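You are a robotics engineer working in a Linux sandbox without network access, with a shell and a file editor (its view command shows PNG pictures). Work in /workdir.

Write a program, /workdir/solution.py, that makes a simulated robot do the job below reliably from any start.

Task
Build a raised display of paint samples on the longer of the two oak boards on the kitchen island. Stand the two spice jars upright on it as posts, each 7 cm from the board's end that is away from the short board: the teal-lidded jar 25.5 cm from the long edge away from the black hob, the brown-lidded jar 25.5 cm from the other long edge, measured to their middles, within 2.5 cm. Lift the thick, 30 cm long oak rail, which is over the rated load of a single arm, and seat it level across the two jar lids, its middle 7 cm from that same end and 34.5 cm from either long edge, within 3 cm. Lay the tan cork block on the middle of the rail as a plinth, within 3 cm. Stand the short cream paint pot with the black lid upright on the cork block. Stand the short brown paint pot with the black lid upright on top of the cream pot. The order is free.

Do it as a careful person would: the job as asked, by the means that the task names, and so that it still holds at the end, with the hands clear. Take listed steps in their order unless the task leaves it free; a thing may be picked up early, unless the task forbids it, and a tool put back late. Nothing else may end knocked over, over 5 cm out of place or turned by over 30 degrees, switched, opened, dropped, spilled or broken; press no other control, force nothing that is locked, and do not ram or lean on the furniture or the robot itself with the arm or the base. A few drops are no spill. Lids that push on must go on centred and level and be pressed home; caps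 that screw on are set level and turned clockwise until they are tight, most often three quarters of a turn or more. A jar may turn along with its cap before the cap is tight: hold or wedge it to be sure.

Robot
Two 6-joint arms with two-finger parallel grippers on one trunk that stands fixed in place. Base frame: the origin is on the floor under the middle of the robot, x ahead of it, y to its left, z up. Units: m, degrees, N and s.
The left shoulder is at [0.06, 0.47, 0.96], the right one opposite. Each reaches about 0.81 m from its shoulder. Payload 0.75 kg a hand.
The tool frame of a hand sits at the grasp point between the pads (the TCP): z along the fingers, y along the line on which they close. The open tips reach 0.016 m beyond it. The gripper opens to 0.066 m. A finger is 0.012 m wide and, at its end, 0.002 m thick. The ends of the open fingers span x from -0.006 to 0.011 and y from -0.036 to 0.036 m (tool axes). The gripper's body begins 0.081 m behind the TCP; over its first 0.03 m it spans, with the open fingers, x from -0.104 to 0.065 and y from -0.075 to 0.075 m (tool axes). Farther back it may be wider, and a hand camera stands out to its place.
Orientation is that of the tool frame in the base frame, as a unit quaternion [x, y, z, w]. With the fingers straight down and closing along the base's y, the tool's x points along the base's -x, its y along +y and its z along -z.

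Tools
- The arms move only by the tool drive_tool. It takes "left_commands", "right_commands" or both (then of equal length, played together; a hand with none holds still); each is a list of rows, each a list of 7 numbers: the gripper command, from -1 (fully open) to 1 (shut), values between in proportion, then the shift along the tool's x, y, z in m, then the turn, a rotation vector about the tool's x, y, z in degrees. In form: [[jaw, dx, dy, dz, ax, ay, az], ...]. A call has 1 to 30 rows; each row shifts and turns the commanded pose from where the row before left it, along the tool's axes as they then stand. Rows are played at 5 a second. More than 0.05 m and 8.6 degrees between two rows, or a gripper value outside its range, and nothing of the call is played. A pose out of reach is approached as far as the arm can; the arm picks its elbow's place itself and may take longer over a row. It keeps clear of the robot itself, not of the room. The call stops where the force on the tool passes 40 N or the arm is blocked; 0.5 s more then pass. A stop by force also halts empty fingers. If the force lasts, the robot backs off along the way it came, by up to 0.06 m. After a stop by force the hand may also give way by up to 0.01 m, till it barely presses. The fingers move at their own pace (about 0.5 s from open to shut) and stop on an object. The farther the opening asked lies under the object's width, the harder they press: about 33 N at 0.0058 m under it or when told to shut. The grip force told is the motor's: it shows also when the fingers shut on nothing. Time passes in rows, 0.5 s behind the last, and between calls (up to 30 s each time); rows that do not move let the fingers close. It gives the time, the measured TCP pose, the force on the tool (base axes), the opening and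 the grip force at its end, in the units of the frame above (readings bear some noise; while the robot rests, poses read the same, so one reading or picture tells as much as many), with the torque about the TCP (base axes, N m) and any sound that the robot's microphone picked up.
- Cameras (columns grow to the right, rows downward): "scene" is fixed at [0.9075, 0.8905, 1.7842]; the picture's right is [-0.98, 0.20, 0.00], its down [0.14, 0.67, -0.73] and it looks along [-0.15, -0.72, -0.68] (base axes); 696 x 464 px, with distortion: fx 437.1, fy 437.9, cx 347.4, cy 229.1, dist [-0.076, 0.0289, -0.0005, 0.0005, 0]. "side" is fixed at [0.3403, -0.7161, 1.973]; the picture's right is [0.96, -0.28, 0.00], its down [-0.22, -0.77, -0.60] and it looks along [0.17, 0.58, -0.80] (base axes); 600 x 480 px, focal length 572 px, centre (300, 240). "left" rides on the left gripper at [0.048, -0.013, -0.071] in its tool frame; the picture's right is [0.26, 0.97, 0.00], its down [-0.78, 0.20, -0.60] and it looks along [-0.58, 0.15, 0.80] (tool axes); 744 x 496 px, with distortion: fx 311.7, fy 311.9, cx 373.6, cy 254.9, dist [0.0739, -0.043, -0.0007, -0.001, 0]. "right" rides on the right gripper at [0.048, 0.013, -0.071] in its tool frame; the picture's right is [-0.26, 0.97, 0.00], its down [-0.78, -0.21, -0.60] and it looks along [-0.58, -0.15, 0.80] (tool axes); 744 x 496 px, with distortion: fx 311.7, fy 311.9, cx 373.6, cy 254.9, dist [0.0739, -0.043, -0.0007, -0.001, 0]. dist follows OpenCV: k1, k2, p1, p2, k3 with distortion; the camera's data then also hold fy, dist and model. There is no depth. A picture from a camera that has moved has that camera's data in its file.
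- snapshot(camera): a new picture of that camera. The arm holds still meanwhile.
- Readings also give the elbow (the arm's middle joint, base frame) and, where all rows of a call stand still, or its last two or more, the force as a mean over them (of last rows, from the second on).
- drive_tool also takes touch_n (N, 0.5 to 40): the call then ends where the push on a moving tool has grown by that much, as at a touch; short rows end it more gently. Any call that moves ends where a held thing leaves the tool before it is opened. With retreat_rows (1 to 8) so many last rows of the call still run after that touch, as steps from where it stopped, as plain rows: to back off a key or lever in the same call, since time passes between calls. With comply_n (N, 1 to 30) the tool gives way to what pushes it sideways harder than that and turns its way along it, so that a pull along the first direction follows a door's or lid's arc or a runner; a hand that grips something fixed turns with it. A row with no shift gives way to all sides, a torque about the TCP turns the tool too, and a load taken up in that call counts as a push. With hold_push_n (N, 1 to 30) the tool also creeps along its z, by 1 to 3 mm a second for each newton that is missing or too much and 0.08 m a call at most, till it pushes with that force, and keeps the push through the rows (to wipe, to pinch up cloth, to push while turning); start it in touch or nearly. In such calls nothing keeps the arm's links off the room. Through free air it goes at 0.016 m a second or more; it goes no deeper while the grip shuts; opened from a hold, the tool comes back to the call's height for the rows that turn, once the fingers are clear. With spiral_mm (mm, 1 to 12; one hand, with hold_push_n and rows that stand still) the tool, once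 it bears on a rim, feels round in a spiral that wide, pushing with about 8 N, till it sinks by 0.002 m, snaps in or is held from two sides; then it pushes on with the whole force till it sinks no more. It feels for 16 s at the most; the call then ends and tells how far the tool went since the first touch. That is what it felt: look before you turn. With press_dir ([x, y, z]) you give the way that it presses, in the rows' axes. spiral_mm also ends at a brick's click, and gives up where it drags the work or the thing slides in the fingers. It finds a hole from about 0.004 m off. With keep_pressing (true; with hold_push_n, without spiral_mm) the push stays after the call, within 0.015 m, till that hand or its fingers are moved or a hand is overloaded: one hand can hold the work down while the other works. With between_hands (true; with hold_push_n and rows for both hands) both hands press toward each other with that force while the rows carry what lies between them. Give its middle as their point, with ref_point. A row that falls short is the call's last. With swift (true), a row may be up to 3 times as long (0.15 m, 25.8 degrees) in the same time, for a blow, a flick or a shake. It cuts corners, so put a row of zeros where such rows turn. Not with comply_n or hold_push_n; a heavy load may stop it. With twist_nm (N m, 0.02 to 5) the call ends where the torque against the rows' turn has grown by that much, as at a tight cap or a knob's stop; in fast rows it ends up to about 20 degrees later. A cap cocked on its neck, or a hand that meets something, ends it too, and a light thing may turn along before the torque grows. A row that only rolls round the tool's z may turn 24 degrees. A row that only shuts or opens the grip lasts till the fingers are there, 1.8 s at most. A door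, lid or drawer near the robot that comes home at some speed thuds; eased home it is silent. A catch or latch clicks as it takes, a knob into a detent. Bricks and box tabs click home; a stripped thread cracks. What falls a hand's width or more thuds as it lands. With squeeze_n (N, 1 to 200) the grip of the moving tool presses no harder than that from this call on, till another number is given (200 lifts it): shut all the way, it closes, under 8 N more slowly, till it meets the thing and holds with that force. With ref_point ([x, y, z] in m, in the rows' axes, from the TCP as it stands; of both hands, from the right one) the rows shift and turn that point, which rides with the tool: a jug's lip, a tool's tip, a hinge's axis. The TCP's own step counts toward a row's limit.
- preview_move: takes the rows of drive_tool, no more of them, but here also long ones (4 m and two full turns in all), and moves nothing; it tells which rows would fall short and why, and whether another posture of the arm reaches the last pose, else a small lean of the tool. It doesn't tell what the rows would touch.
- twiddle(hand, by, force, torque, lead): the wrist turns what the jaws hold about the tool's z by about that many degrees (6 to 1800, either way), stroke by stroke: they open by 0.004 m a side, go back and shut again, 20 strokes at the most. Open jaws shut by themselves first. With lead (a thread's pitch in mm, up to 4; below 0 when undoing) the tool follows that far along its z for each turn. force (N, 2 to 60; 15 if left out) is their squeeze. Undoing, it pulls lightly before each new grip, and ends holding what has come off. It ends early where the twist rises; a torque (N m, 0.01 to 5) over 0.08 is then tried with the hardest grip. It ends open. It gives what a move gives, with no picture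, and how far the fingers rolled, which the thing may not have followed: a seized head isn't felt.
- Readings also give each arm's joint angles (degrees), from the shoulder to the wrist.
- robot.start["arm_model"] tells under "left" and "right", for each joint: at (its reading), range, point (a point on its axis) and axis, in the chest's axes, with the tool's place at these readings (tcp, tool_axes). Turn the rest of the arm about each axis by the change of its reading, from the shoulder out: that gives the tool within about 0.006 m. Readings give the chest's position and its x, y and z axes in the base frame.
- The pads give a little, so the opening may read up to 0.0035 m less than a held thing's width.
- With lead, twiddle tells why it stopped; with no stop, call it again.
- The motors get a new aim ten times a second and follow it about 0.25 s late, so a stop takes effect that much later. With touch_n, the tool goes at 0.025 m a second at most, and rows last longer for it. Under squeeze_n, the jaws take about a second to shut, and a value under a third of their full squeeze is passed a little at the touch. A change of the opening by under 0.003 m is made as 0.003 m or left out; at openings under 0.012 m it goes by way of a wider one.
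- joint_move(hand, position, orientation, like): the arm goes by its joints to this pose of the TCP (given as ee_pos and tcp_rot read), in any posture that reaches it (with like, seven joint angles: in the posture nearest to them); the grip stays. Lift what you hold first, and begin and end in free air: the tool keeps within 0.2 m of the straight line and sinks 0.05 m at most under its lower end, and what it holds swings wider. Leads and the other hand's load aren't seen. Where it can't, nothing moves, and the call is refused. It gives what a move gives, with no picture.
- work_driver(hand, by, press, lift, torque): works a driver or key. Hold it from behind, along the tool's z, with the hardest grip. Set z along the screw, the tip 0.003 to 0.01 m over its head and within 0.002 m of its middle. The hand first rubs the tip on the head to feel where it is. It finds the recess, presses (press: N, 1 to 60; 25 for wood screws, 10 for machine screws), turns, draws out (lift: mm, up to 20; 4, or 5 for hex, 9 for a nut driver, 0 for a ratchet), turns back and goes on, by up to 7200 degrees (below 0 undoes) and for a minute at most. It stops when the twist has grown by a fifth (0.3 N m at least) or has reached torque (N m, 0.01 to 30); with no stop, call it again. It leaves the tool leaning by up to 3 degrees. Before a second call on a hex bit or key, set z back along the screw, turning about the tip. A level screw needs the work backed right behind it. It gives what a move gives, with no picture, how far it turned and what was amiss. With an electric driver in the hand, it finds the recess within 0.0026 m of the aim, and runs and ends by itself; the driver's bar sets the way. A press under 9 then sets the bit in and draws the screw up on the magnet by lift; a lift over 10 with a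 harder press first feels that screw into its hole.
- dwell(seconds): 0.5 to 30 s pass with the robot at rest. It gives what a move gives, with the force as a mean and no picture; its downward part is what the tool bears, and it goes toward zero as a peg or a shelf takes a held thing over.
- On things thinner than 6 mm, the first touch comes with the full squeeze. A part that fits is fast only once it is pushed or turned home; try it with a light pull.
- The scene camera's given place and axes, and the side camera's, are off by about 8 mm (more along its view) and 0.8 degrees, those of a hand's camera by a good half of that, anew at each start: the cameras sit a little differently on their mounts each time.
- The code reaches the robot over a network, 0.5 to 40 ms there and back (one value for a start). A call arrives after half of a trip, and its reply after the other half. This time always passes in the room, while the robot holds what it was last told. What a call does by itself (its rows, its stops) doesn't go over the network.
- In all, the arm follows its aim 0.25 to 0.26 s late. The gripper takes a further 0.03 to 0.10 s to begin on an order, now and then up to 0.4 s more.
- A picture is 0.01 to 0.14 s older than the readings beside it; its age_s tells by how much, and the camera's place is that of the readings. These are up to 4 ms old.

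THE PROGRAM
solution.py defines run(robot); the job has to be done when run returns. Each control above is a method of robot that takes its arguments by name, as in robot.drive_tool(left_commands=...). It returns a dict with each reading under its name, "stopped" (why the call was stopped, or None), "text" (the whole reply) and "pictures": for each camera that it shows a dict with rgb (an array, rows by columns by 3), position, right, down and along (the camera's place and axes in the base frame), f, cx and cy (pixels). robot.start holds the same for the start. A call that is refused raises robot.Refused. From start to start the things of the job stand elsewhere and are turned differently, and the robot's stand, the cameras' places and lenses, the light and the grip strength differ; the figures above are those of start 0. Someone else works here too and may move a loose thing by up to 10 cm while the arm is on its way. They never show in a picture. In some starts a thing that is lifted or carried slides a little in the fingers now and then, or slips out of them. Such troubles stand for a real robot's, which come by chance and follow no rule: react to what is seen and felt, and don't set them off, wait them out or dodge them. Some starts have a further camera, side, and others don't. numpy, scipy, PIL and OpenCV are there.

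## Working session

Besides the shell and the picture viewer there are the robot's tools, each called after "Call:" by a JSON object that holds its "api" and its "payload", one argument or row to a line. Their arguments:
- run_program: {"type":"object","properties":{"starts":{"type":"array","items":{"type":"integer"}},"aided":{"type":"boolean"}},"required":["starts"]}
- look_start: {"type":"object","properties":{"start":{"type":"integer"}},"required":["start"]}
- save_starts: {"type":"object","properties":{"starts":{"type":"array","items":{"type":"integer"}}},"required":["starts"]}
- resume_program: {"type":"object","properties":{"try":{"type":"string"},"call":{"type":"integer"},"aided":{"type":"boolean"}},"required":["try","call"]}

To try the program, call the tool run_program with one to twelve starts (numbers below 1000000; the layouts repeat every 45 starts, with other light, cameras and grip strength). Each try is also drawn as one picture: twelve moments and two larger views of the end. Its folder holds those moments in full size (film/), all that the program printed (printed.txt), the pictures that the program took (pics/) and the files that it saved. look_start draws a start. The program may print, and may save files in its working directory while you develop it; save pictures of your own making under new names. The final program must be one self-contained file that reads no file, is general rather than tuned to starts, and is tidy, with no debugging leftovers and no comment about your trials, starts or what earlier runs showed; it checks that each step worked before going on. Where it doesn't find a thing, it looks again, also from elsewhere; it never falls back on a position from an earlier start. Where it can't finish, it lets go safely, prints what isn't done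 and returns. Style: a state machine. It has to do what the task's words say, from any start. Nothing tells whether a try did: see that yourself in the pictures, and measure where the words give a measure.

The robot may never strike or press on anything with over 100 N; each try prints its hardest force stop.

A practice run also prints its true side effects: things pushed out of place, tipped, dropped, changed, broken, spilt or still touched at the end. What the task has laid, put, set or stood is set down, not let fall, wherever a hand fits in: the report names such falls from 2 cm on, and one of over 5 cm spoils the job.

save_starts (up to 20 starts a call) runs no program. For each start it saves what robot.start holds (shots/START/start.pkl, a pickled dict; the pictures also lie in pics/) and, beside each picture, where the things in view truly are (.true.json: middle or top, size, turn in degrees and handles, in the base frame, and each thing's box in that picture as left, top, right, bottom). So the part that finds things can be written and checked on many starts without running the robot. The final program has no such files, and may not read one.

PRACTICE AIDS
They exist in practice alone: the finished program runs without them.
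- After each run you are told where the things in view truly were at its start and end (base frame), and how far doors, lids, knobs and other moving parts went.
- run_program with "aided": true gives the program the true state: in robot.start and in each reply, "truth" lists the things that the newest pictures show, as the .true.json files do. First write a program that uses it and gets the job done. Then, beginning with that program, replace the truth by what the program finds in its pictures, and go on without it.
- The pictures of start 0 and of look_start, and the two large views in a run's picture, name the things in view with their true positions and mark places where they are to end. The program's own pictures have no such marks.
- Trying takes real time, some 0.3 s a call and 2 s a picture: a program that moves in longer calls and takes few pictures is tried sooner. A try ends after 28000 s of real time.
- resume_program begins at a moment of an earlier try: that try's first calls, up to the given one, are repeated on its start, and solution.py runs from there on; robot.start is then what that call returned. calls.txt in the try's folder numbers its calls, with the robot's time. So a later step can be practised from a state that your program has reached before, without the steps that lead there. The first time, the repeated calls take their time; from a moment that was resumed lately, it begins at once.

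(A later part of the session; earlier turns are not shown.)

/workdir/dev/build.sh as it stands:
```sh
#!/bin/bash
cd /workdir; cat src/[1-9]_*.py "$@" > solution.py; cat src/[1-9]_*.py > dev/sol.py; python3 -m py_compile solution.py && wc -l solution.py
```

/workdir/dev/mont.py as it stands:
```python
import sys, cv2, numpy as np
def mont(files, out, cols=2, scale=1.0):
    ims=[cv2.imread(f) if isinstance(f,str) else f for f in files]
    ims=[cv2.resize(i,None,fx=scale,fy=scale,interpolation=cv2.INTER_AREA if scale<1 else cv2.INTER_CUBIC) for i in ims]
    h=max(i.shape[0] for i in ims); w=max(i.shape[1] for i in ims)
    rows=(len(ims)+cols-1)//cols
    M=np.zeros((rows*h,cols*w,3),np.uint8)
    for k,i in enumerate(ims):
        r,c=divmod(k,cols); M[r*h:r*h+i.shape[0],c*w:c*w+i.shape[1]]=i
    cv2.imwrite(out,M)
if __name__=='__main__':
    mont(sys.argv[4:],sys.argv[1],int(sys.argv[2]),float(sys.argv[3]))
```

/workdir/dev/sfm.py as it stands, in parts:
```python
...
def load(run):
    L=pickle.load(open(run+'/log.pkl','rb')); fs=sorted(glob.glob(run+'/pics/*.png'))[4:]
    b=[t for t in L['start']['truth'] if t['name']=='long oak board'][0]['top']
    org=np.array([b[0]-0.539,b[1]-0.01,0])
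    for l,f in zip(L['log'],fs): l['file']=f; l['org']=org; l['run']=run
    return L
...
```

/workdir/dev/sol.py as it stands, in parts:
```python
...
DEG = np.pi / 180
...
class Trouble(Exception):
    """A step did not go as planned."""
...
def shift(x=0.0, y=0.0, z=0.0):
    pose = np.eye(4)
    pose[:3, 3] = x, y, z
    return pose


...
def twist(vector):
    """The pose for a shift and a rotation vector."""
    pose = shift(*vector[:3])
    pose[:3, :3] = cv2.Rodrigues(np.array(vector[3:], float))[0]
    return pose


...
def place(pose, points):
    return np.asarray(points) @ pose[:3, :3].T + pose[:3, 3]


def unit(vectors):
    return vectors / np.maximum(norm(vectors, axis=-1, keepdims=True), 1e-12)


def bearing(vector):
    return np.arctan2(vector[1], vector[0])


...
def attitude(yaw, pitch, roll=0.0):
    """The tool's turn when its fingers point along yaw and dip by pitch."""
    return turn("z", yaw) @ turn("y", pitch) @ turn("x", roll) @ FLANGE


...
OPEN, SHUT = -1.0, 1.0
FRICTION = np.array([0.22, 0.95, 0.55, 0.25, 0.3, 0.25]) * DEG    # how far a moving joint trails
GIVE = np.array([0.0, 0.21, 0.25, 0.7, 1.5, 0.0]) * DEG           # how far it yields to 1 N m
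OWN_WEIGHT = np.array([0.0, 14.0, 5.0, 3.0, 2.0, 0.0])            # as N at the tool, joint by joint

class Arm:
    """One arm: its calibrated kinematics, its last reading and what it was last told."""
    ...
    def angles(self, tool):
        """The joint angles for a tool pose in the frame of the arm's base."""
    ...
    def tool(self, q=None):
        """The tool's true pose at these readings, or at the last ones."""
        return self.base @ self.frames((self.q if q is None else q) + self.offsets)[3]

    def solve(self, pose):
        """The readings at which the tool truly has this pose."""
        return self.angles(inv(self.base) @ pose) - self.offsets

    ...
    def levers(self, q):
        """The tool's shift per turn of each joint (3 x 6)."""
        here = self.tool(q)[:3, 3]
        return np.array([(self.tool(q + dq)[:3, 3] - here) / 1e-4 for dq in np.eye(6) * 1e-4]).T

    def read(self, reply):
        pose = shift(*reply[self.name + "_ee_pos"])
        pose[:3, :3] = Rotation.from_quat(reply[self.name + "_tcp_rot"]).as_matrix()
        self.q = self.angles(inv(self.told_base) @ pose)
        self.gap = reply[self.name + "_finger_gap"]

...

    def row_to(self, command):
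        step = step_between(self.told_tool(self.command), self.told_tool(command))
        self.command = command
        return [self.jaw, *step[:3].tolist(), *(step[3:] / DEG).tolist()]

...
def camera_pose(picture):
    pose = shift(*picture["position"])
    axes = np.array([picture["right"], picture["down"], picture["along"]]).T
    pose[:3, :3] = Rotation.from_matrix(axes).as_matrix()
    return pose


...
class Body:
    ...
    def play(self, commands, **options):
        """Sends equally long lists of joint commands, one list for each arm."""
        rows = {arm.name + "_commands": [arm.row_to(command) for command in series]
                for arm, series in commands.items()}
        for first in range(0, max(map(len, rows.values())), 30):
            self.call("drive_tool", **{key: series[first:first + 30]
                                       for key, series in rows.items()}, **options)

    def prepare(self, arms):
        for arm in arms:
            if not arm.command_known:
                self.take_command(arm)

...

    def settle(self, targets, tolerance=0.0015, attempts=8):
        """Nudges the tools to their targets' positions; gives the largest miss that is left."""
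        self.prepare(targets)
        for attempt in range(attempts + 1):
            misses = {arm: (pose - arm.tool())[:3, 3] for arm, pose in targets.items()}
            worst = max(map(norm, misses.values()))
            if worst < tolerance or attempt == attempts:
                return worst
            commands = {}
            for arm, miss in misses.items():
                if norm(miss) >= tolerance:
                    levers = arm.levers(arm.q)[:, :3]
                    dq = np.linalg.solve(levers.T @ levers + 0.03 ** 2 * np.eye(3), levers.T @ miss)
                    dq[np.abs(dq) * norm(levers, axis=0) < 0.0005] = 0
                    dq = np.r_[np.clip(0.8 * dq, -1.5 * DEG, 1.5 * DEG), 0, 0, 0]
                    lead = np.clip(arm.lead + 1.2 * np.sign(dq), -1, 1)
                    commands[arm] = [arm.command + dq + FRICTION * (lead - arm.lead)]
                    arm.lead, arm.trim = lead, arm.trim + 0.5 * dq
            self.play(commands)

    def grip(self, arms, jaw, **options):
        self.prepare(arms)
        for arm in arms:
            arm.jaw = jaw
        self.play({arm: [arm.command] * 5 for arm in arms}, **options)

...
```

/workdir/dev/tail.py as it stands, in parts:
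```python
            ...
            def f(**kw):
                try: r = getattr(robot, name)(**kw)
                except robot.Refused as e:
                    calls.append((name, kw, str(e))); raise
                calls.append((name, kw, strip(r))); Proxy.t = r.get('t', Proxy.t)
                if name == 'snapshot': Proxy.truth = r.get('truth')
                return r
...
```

```bash
cd /workdir; cat > dev/servo_stats.py <<'E'
import sys,pickle,glob; sys.path.insert(0,'dev')
from sol import *
np.set_printoptions(precision=2,suppress=True,linewidth=200)
def trace(run):
    L=pickle.load(open(run+'/log.pkl','rb')); out=[]
    for h in ('left','right'):
        a=Arm(h,L['start']); C=None
        for n,(name,kw,r) in enumerate(L['calls']):
            if isinstance(r,str) or name=='snapshot': continue
            q0=a.q; a.read(r)
            if name=='joint_move' and kw['hand']==h:
                C=shift(*kw['position']); C[:3,:3]=Rotation.from_quat(kw['orientation']).as_matrix()
            if name=='drive_tool' and h+'_commands' in kw:
                c0=a.solve(C)
                for row in kw[h+'_commands']: C=C@twist(np.r_[row[1:4],np.array(row[4:])*DEG])
                sag=-GIVE*OWN_WEIGHT*a.levers(a.q)[2]
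                out.append(dict(h=h,n=n,rows=len(kw[h+'_commands']),dc=(a.solve(C)-c0)/DEG,dq=(a.q-q0)/DEG,lag0=(c0+sag-q0)/DEG,lag=(a.solve(C)+sag-a.q)/DEG))
    return out
if __name__=='__main__':
    T=sum((trace(r) for r in sys.argv[1:]),[])
    S=[t for t in T if t['rows']==1]; G=[t for t in T if 6<t['rows']<12]; F=[t for t in T if t['rows']>=12]
    for j in range(6):
        o=''
        for nm,X in (('glide',G),('fast',F),('settle',S)):
            for s in (1,-1):
                x=[t['lag'][j] for t in X if s*t['dq'][j]>(0.8 if nm!='settle' else 0.2)]
                if x: o+=' %s%+d %.2f(%.2f)'%(nm,s,np.mean(x),np.std(x))
        print(j,o)
    for j in range(3):
        x=np.array([t['lag0'][j]+t['dc'][j] for t in S]); y=np.array([t['dq'][j] for t in S]); w=0.1 if j==0 else 0.2
        print(j,' '.join('%.1f:%.2f(%.2f)'%(b*w,y[np.round(x/w)==b].mean(),y[np.round(x/w)==b].std()) for b in range(-8,9) if (np.round(x/w)==b).sum()>3))
    for t in [t for t in T if t['h']=='right'][18:32]: print(t['n'],t['rows'],t['dc'][:3],t['dq'],t['lag'])
E
python3 dev/servo_stats.py runs/007*
```

```text
0  glide+1 0.11(0.20) glide-1 -0.20(0.14) fast+1 0.22(0.16) fast-1 -0.17(0.13) settle+1 0.07(0.15) settle-1 -0.09(0.16)
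1  glide+1 1.24(0.21) glide-1 -0.51(0.25) fast+1 1.07(0.19) fast-1 -0.62(0.27) settle+1 1.23(0.27) settle-1 -0.56(0.31)
2  glide+1 0.39(0.25) glide-1 -0.38(0.38) fast+1 0.45(0.25) fast-1 -0.31(0.26) settle+1 0.28(0.34) settle-1 -0.26(0.41)
3  glide+1 0.20(0.17) glide-1 -0.04(0.24) fast+1 0.20(0.19) fast-1 -0.07(0.12) settle+1 -0.10(0.25) settle-1 0.21(0.22)
4  glide+1 0.43(0.29) glide-1 0.10(0.28) fast+1 0.27(0.25) fast-1 -0.05(0.30) settle+1 0.14(0.23) settle-1 0.45(0.27)
5  glide+1 0.27(0.31) glide-1 -0.12(0.31) fast+1 0.24(0.16) fast-1 -0.29(0.24) settle+1 -0.28(0.23) settle-1 0.06(0.23)
0 -0.6:-0.31(0.16) -0.5:-0.24(0.14) -0.4:-0.20(0.12) -0.3:-0.11(0.14) -0.2:-0.07(0.13) -0.1:0.01(0.09) 0.0:0.03(0.08) 0.1:0.05(0.05) 0.2:0.11(0.10) 0.3:0.21(0.12) 0.4:0.17(0.11) 0.5:0.30(0.14) 0.6:0.45(0.11)
1 -1.6:-0.83(0.29) -1.4:-0.65(0.18) -1.2:-0.63(0.22) -1.0:-0.32(0.19) -0.8:-0.24(0.17) -0.6:0.01(0.05) -0.4:0.01(0.05) -0.2:0.01(0.04) 0.0:0.01(0.06) 0.2:0.04(0.08) 0.4:-0.02(0.08) 0.6:-0.06(0.08) 0.8:-0.03(0.06) 1.0:-0.02(0.05) 1.2:0.08(0.09) 1.4:0.14(0.12) 1.6:0.18(0.13)
2 -1.2:-0.55(0.26) -1.0:-0.33(0.21) -0.8:-0.43(0.39) -0.6:-0.15(0.21) -0.4:-0.26(0.21) -0.2:-0.09(0.24) 0.0:-0.00(0.13) 0.2:0.09(0.15) 0.4:0.09(0.19) 0.6:0.23(0.25) 0.8:0.29(0.23) 1.0:0.57(0.27) 1.2:0.73(0.34) 1.4:0.63(0.23)
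62 8 [-9.64  3.59 -3.99] [ -9.14   2.53  -3.41   0.06 -27.12   0.18] [-0.22  1.23 -0.28  0.09  0.16 -0.06]
63 9 [-0.    3.1  -0.33] [-0.2   3.2  -0.62 -0.17 -2.88 -0.16] [-0.03  1.19  0.01  0.22  0.22  0.04]
64 1 [0.45 0.05 1.38] [ 0.26  0.04  0.55  0.22 -0.02  0.12] [ 0.16  1.2   0.84  0.    0.24 -0.08]
65 1 [-0.34  0.    0.73] [-0.04  0.05  0.74  0.1   0.23 -0.23] [-0.13  1.14  0.84 -0.1  -0.    0.14]
66 1 [-0.07 -0.   -1.07] [ 0.1   0.09 -0.39 -0.9   0.16  0.8 ] [-0.3   1.06  0.15  0.8  -0.16 -0.65]
67 1 [ 0.33 -0.   -0.63] [ 0.07 -0.01 -0.68  0.28 -0.01 -0.24] [-0.05  1.08  0.2   0.52 -0.15 -0.42]
68 1 [-0.33  0.    1.01] [-0.09  0.05  0.38  0.34 -0.2  -0.3 ] [-0.29  1.02  0.84  0.19  0.05 -0.12]
69 1 [-0.07 -1.21  0.6 ] [-0.04 -0.    0.67 -0.36  0.03  0.42] [-0.32 -0.2   0.76  0.55  0.02 -0.54]
70 8 [ 0.01  4.43 -2.29] [-0.15  3.11 -1.5   0.44 -2.56 -0.28] [-0.16  1.18 -0.02  0.28 -0.02 -0.42]
71 1 [0.33 0.13 0.86] [ 0.08  0.17  0.14  0.01 -0.19 -0.32] [ 0.09  1.14  0.71  0.27  0.17 -0.1 ]
72 1 [-0.   -1.19  0.63] [ 0.08 -0.08  0.71 -0.2  -0.08  0.11] [ 0.01  0.03  0.63  0.48  0.24 -0.21]
73 1 [ 0.   -0.   -0.99] [ 0.07  0.03 -0.22 -0.16  0.07  0.26] [-0.06 -0.01 -0.14  0.64  0.17 -0.46]
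74 1 [ 0.   -0.   -0.64] [ 0.   -0.05 -0.69  0.35  0.08 -0.32] [-0.06  0.05 -0.09  0.29  0.1  -0.14]
75 1 [-0.38  1.18  0.97] [-0.28  0.08  0.55  0.19 -0.31  0.04] [-0.17  1.16  0.33  0.1   0.41 -0.18]
```

```bash
cd /workdir; python3 - <<'E'
s=open('src/1_arm.py').read()
s=s.replace("[0.22, 0.95, 0.55, 0.25, 0.3, 0.25]) * DEG    #","[0.16, 0.87, 0.36, 0.13, 0.17, 0.2]) * DEG    #").replace("[0.0, 14.0, 5.0, 3.0, 2.0, 0.0]","[0.0, 10.5, 5.0, 2.0, 0.7, 0.0]")
a=s.index("    def settle"); b=s.index("    def grip")
s=s[:a]+'''    def settle(self, targets, tolerance=0.0015, attempts=8):
        """Nudges the tools to their targets' positions; gives the largest miss that is left.

        A miss in height counts half. The shoulder, which sticks the most, gets the least work.
        """
        self.prepare(targets)
        for attempt in range(attempts + 1):
            misses = {arm: (pose - arm.tool())[:3, 3] for arm, pose in targets.items()}
            sizes = {arm: norm(miss * [1, 1, 0.5]) for arm, miss in misses.items()}
            if max(sizes.values()) < tolerance or attempt == attempts:
                break
            self.play({arm: [arm.nudge(misses[arm])] for arm in targets if sizes[arm] >= tolerance})
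        return max(sizes.values())

'''+s[b:]
s=s.replace('''    def row_to(self''','''    def nudge(self, miss):
        """The command that shifts the resting tool by a few millimetres."""
        shares = np.array([1.0, 0.7, 1.0, 1.0, 1.4, 0.0])
        levers = self.levers(self.q) * shares
        dq = shares * (levers.T @ np.linalg.solve(levers @ levers.T + 0.002 * np.eye(3), miss))
        dq = np.clip(0.85 * dq, -1.5 * DEG, 1.5 * DEG)
        lead = np.clip(self.lead + np.clip(dq / (0.15 * DEG), -1, 1), -1, 1)
        command = self.command + dq + FRICTION * (lead - self.lead)
        self.lead, self.trim = lead, self.trim + 0.5 * dq
        return command

    def row_to(self''').replace('''

        A miss in height counts half. The shoulder, which sticks the most, gets the least work.
        """''','"""')
open('src/1_arm.py','w').write(s)
E
cat > src/2_view.py <<'E'
# --------------------------------------------------------------------------------------- pictures

# Sections through a finger, from its tip back: z, least x, greatest x, thickness.
FINGER = np.array([[0.016, -0.003, 0.009, 0.002], [-0.045, -0.024, 0.028, 0.022],
                   [-0.07, -0.032, 0.034, 0.032]])


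class View:
    """A picture of a hand camera, freed of distortion, with the readings at which it was taken."""

    def __init__(self, arm, picture):
        self.arm = arm
        self.gap = arm.gap
        self.q = arm.angles(inv(arm.told_base) @ camera_pose(picture) @ inv(arm.told_mount))
        self.focal = np.array([picture["f"], picture.get("fy", picture["f"])])
        self.centre = np.array([picture["cx"], picture["cy"]])
        lens = np.array([[self.focal[0], 0, self.centre[0]], [0, self.focal[1], self.centre[1]],
                         [0, 0, 1]])
        rgb = np.ascontiguousarray(picture["rgb"], np.uint8)
        maps = cv2.initUndistortRectifyMap(lens, np.array(picture.get("dist", [0.0] * 5), float),
                                           None, lens, rgb.shape[1::-1], cv2.CV_32FC1)
        self.rgb = cv2.remap(rgb, *maps, cv2.INTER_CUBIC)
        self.frame = cv2.remap(np.ones(rgb.shape[:2], np.uint8), *maps, cv2.INTER_NEAREST)
        self.other_arm = np.zeros((0, 4))
        self.wood = np.full(3, 200.0)
        self.pose = self.free = None
        self.locate()

    def locate(self):
        """Takes the camera's pose from the arm's calibration, and masks the fingers out."""
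        self.pose = self.arm.tool(self.q) @ self.arm.mount
        free = self.frame.copy()
        for side in (-1, 1):
            corners = np.array([[x, side * (self.gap / 2 + y), z] for z, low, high, thick in FINGER
                                for x in (low, high) for y in (0, thick)])
            points = np.linspace(corners[:, None], corners[None], 12).reshape(-1, 3)
            pixels, depths = self.project(place(self.arm.tool(self.q), points))
            hull = cv2.convexHull(pixels[depths > 0.004].astype(np.int32))
            cv2.fillConvexPoly(free, hull, 0)
        self.free = cv2.erode(free, np.ones((11, 11), np.uint8), borderValue=0)

    def project(self, points):
        local = place(inv(self.pose), points)
        depths = local[..., 2]
        pixels = local[..., :2] / np.maximum(depths, 1e-3)[..., None] * self.focal + self.centre
        return np.where(depths[..., None] > 1e-3, pixels, -100.0), depths

    def rays(self, pixels):
        """Unit rays in the camera's own frame."""
        return unit(np.c_[(pixels - self.centre) / self.focal, np.ones(len(pixels))])

    def is_free(self, pixels):
        return pick(self.free, pixels, cv2.INTER_NEAREST) > 0

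    def colours(self, pixels):
        """Colours as multiples of the board's, which takes out brightness and colour cast."""
        return (pick(self.rgb, pixels, cv2.INTER_LINEAR) / self.wood).astype(np.float32)


def pick(image, pixels, interpolation):
    """The image's values at an array of pixels of any shape; zero outside it."""
    flat = np.clip(pixels.reshape(-1, 2), -100, 10000).astype(np.float32)
    padded = np.pad(flat, ((0, 1024 - len(flat) % 1024), (0, 0))).reshape(-1, 1024, 2)
    values = cv2.remap(image, padded, None, interpolation).reshape(-1, *image.shape[2:])
    return values[:len(flat)].reshape(pixels.shape[:-1] + image.shape[2:])


# ------------------------------------------------------------------------------------ calibration

def match_features(views):
    """Pairs of rays that meet the same spot of the room: two view numbers and two rays each."""
    sift = cv2.SIFT_create(1400, contrastThreshold=0.01, enable_precise_upscale=True)
    features = []
    for view in views:
        points, codes = sift.detectAndCompute(view.rgb[..., 1:].mean(axis=2).astype(np.uint8),
                                              cv2.erode(view.free, np.ones((15, 15), np.uint8)))
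        if codes is None or len(codes) < 20:
            raise Trouble(f"the {view.arm.name} camera shows nothing")
        features.append((view.rays(np.array([point.pt for point in points])),
                         np.sqrt(codes / np.maximum(codes.sum(axis=1, keepdims=True), 1))))
    pairs, rays = [np.zeros((0, 2), int)], [np.zeros((0, 2, 3))]
    for i, j in itertools.combinations(range(len(views)), 2):
        (rays_i, codes_i), (rays_j, codes_j) = features[i], features[j]
        normals = unit(np.cross(rays_i @ views[i].pose[:3, :3].T,
                                (views[j].pose - views[i].pose)[:3, 3]))
        possible = np.abs(np.float32(normals @ views[j].pose[:3, :3]) @ np.float32(rays_j.T)) < 0.3
        likeness = codes_i @ codes_j.T * possible
        mine, theirs = np.arange(len(rays_i)), likeness.argmax(axis=1)
        mutual, best = likeness.argmax(axis=0)[theirs] == mine, likeness[mine, theirs]
        likeness[mine, theirs] = 0
        good = mutual & (1 - best < 0.6 * (1 - likeness.max(axis=1)))
        if good.sum() < 12:
            continue
        a, b = rays_i[good], rays_j[theirs[good]]
        _, agree = cv2.findEssentialMat(a[:, :2] / a[:, 2:], b[:, :2] / b[:, 2:], np.eye(3),
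                                        cv2.USAC_MAGSAC, 0.999, 0.006)
        if agree is not None and agree.sum() >= 12:
            rays.append(np.stack([a, b], axis=1)[agree.ravel() > 0])
            pairs.append(np.tile([i, j], (len(rays[-1]), 1)))
    return np.concatenate(pairs), np.concatenate(rays)


class Calibration:
    """Fits both arms' joint offsets, bases and camera mounts so that their pictures agree."""

    SPREAD = np.tile(np.r_[np.array([0.01, 1.5, 2, 3, 3, 3]) * DEG,
                           0.006, 0.006, 0.002, 0.4 * DEG, 0.4 * DEG, 1.5 * DEG,
                           0.005, 0.005, 0.008, 0.5 * DEG, 0.5 * DEG, 0.3 * DEG], 2)

    def __init__(self, arms, views):
        self.arms, self.views = arms, views
        self.pairs, self.rays = match_features(views)
        self.on_board = np.zeros(len(self.pairs), bool)
        self.board_height = 0.0

    def world_rays(self, guess):
        """Sets the arms to a guess, given in units of SPREAD; gives the rays' origins and ways."""
        for arm, part in zip(self.arms, (guess * self.SPREAD).reshape(2, 3, 6)):
            arm.offsets = part[0]
            arm.base = shift(z=-self.board_height) @ arm.told_base @ twist(part[1])
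            arm.mount = arm.told_mount @ twist(part[2])
        poses = np.array([view.arm.tool(view.q) @ view.arm.mount for view in self.views])
        return (poses[:, :3, 3][self.pairs],
                np.einsum("nkij,nkj->nki", poses[:, :3, :3][self.pairs], self.rays))

    def misfit(self, guess):
        """By what angle paired rays miss each other, and miss a common spot of the board's top."""
        origins, ways = self.world_rays(guess)
        normals = np.cross((origins[:, 1] - origins[:, 0])[:, None], ways)
        skew = (normals[:, 0] * ways[:, 1]).sum(axis=1) / np.sqrt((normals ** 2).sum(axis=(1, 2)))
        origins, ways, normals = (part[self.on_board] for part in (origins, ways, normals))
        spots = origins[:, 0] - ways[:, 0] * origins[:, 0, 2:] / ways[:, 0, 2:]
        slip = np.cross(unit(spots - origins[:, 1]), ways[:, 1])
        return np.r_[skew, 0.7 * (slip * unit(normals[:, 1])).sum(axis=1)]

    def improve(self, guess, scales):
        for scale in scales:
            misfit = self.misfit(guess)
            slopes = np.array([(self.misfit(guess + step) - misfit) / 1e-3
                               for step in 1e-3 * np.eye(len(guess))])
            weighted = slopes / (scale + misfit ** 2 / scale) ** 2
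            guess = guess - np.linalg.solve(weighted @ slopes.T + np.eye(len(guess)),
                                            weighted @ misfit + guess)
        return guess

    def find_board_top(self, guess):
        """Marks the ray pairs that meet on the largest level surface within the arms' reach."""
        origins, ways = self.world_rays(guess)
        across = np.cross(ways[:, 0], ways[:, 1])
        ranges = ((np.cross(origins[:, 1] - origins[:, 0], ways[:, 1]) * across).sum(axis=1)
                  / np.maximum((across ** 2).sum(axis=1), 1e-9))
        spots = origins[:, 0] + ways[:, 0] * ranges[:, None]
        near = ((norm(across, axis=1) > 0.15) & (ranges > 0.1) & (ranges < 0.6)
                & (ways[:, :, 2].max(axis=1) < -0.4))
        if near.sum() < 100:
            raise Trouble("the pictures show too little of the board")
        ground = np.c_[spots[:, :2], np.ones(len(spots))]
        triples = np.random.default_rng(0).choice(np.flatnonzero(near), (500, 3))
        planes = (np.linalg.pinv(ground[triples]) @ spots[triples][..., 2:])[..., 0]
        votes = (np.abs(planes @ ground[near].T - spots[near, 2]) < 0.002).sum(axis=1)
        plane = planes[np.argmax(votes * (norm(planes[:, :2], axis=1) < 3 * DEG))]
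        self.on_board = near & (np.abs(ground @ plane - spots[:, 2]) < 0.004)
        self.board_height += np.median(spots[self.on_board, 2])

    def run(self):
        """Calibrates the arms, with z = 0 on the board's top."""
        if len(self.pairs) < 500:
            raise Trouble("the pictures have too little in common")
        guess = self.improve(np.zeros(len(self.SPREAD)), np.geomspace(0.08, 0.002, 12))
        for _ in range(2):
            self.find_board_top(guess)
            guess = self.improve(guess, [0.003, 0.002, 0.002])
        if np.median(np.abs(self.misfit(guess))) > 0.002 or self.on_board.sum() < 100:
            raise Trouble("the pictures do not agree")
        for view in self.views:
            view.locate()


E
cat > dev/offl.py <<'E'
import sys,pickle,glob,time,os; sys.path.insert(0,'/workdir/dev')
from sol import *
import sol
from mont import mont
np.set_printoptions(precision=2,suppress=True,linewidth=200)
def load(run):
    L=pickle.load(open(run+'/log.pkl','rb')); fs=sorted([f for f in glob.glob(run+'/pics/*.png') if not os.path.basename(f).startswith('000_')],key=lambda f:int(os.path.basename(f).split('_')[0]))
    k=0
    for name,kw,r in L['calls']:
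        if name=='snapshot' and not isinstance(r,str): r['file']=fs[k] if k<len(fs) else None; k+=1
    return L
def picture(r,cam):
    p=dict(r['pictures'][cam]); p['rgb']=cv2.imread(r['file'])[...,::-1]; return p
def views_of(run):
    L=load(run); arms=[Arm(h,L['start']) for h in ('left','right')]; V=[]
    for name,kw,r in L['calls']:
        if isinstance(r,str): continue
        if name=='snapshot':
            a=arms[kw['camera']=='right']; v=View(a,picture(r,a.name)); v.qs=[x.q for x in arms]; V.append(v)
        else:
            for a in arms: a.read(r)
    return L,arms,V
E
cat > dev/t_cal.py <<'E'
from offl import *
for run in sys.argv[1:]:
    L,arms,V=views_of(run); res=[]
    b=np.array([t for t in L['start']['truth'] if t['name']=='long oak board'][0]['top'])-[.539,.01,0]
    Q={a:[a.solve(shift(*p)@attitude(bearing(p-a.base[:3,3]),pi*DEG)) for p,pi in ((b+[.055,.3*a.side,.02],60),(b+[.055,.3*a.side,.03],30),(b+[.07,0,.16],50),(b+[.07,0,.25],25))] for a in arms}
    for vs in (V[:24],V,V[0:24:4]+V[1:24:4]+V[24:]):
        for a in arms: a.base=a.told_base; a.offsets=np.zeros(6); a.mount=a.told_mount
        for v in V: v.locate()
        t=time.process_time(); c=Calibration(arms,vs); t1=time.process_time(); c.run()
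        side=np.array([v.arm.side for v in vs])[c.pairs].sum(1)
        print(run,'%.0f %.0fs'%(t1-t,time.process_time()-t1),[(int((side==s).sum()),int((c.on_board&(side==s)).sum())) for s in (2,0,-2)],'%.4f'%c.board_height,*[a.offsets[1:]/DEG for a in arms])
        res.append(np.array([a.tool(q)[:3,3] for a in arms for q in Q[a]]))
    for r in res[1:]:
        d=(r-res[0]); d[:,:2]-=d[:,:2].mean(0); print((d*1000).round(1).T)
E
dev/build.sh; python3 dev/t_cal.py runs/007*
```

```text
485 solution.py
runs/007_start1 15 3s [(2171, 1225), (134, 97), (1543, 970)] 0.9005 [ 0.32 -0.07  2.37  1.23  0.91] [0.15 0.27 1.09 1.04 1.1 ]
runs/007_start1 33 6s [(7573, 2641), (171, 97), (6920, 3021)] 0.9007 [ 0.34 -0.05  2.36  1.22  0.9 ] [0.08 0.28 1.1  1.06 1.09]
runs/007_start1 17 4s [(4567, 1449), (58, 14), (4110, 1388)] 0.9007 [ 0.33 -0.09  2.35  1.26  0.91] [0.1  0.27 1.1  1.09 1.1 ]
[[-0.1 -0.1  0.1  0.3 -0.1 -0.  -0.   0. ]
 [ 0.  -0.   0.1  0.1  0.   0.1 -0.1 -0.1]
 [-0.1 -0.2 -0.1 -0.1 -0.1 -0.1  0.1  0. ]]
[[-0.3 -0.1  0.1  0.4 -0.2 -0.   0.1  0.1]
 [-0.1 -0.1  0.1  0.2  0.1  0.2 -0.1 -0.2]
 [-0.4 -0.2 -0.1 -0.1 -0.4 -0.2 -0.1 -0.2]]
runs/007_start26 16 2s [(1530, 535), (130, 32), (1344, 479)] 0.9019 [ 0.11  0.24 -2.68  0.41  0.15] [ 0.21 -0.09 -3.5   0.    0.06]
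runs/007_start26 36 5s [(5652, 1238), (189, 34), (7543, 1940)] 0.9026 [ 0.16  0.21 -2.69  0.43  0.15] [ 0.25 -0.17 -3.55  0.08  0.05]
runs/007_start26 18 4s [(3364, 655), (66, 1), (4993, 1168)] 0.9022 [ 0.13  0.2  -2.7   0.45  0.15] [ 0.2  -0.11 -3.56  0.06  0.06]
[[-0.1  0.   0.   0.   0.   0.2 -0.2 -0.2]
 [-0.2 -0.2 -0.1 -0.1  0.3  0.6 -0.1 -0.2]
 [-0.3 -0.2 -0.2 -0.2 -0.7 -0.3 -0.2 -0.2]]
[[-1.7 -1.4  1.   1.2 -0.9 -0.7  1.2  1.3]
 [ 3.1  3.   3.2  3.2 -3.  -2.7 -3.3 -3.4]
 [-0.1  0.1 -0.1 -0.1 -0.6 -0.3 -0.2 -0.2]]
runs/007_start40 13 3s [(2691, 1920), (169, 74), (1391, 686)] 0.9018 [ 0.19 -0.53 -1.75 -1.73 -2.32] [0.08 0.55 3.32 2.16 3.43]
runs/007_start40 27 6s [(7443, 2931), (261, 86), (6735, 2202)] 0.9013 [ 0.27 -0.58 -1.76 -1.71 -2.33] [0.07 0.61 3.32 2.12 3.44]
runs/007_start40 14 4s [(3833, 821), (90, 42), (4045, 1089)] 0.9001 [ 0.3  -0.6  -1.8  -1.7  -2.32] [0.21 0.63 3.32 2.08 3.46]
[[-0.   0.1  0.2  0.3 -0.2 -0.4 -0.  -0.1]
 [ 0.  -0.1 -0.1 -0.2  0.  -0.1  0.2  0.1]
 [-0.   0.1 -0.1 -0.1  0.1 -0.1  0.1  0.1]]
[[-0.5 -0.4  0.5  0.8 -0.4 -0.7  0.3  0.3]
 [-0.1 -0.2 -0.2 -0.3  0.2 -0.1  0.4  0.3]
 [ 0.5  0.7  0.4  0.5  0.1 -0.3  0.2  0.1]]
```

```bash
cd /workdir; ls; ls dev src runs
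```

```text
__pycache__
dev
pics
runs
shots
solution.py
src
start0
view
dev:
X.npy
ba.pkl
ba.py
build.sh
exp1.py
fit2.py
fitarm.py
fric.py
gauge.py
kin.py
mont.py
offl.py
params.pkl
servo_stats.py
sfm.py
sol.py
t_cal.py
tail.py
tracks.pkl
true_views.pkl

runs:
004_start0
005_start0
005_start1
005_start12
005_start3
006_start0
007_start1
007_start26
007_start40

src:
1_arm.py
2_view.py
```

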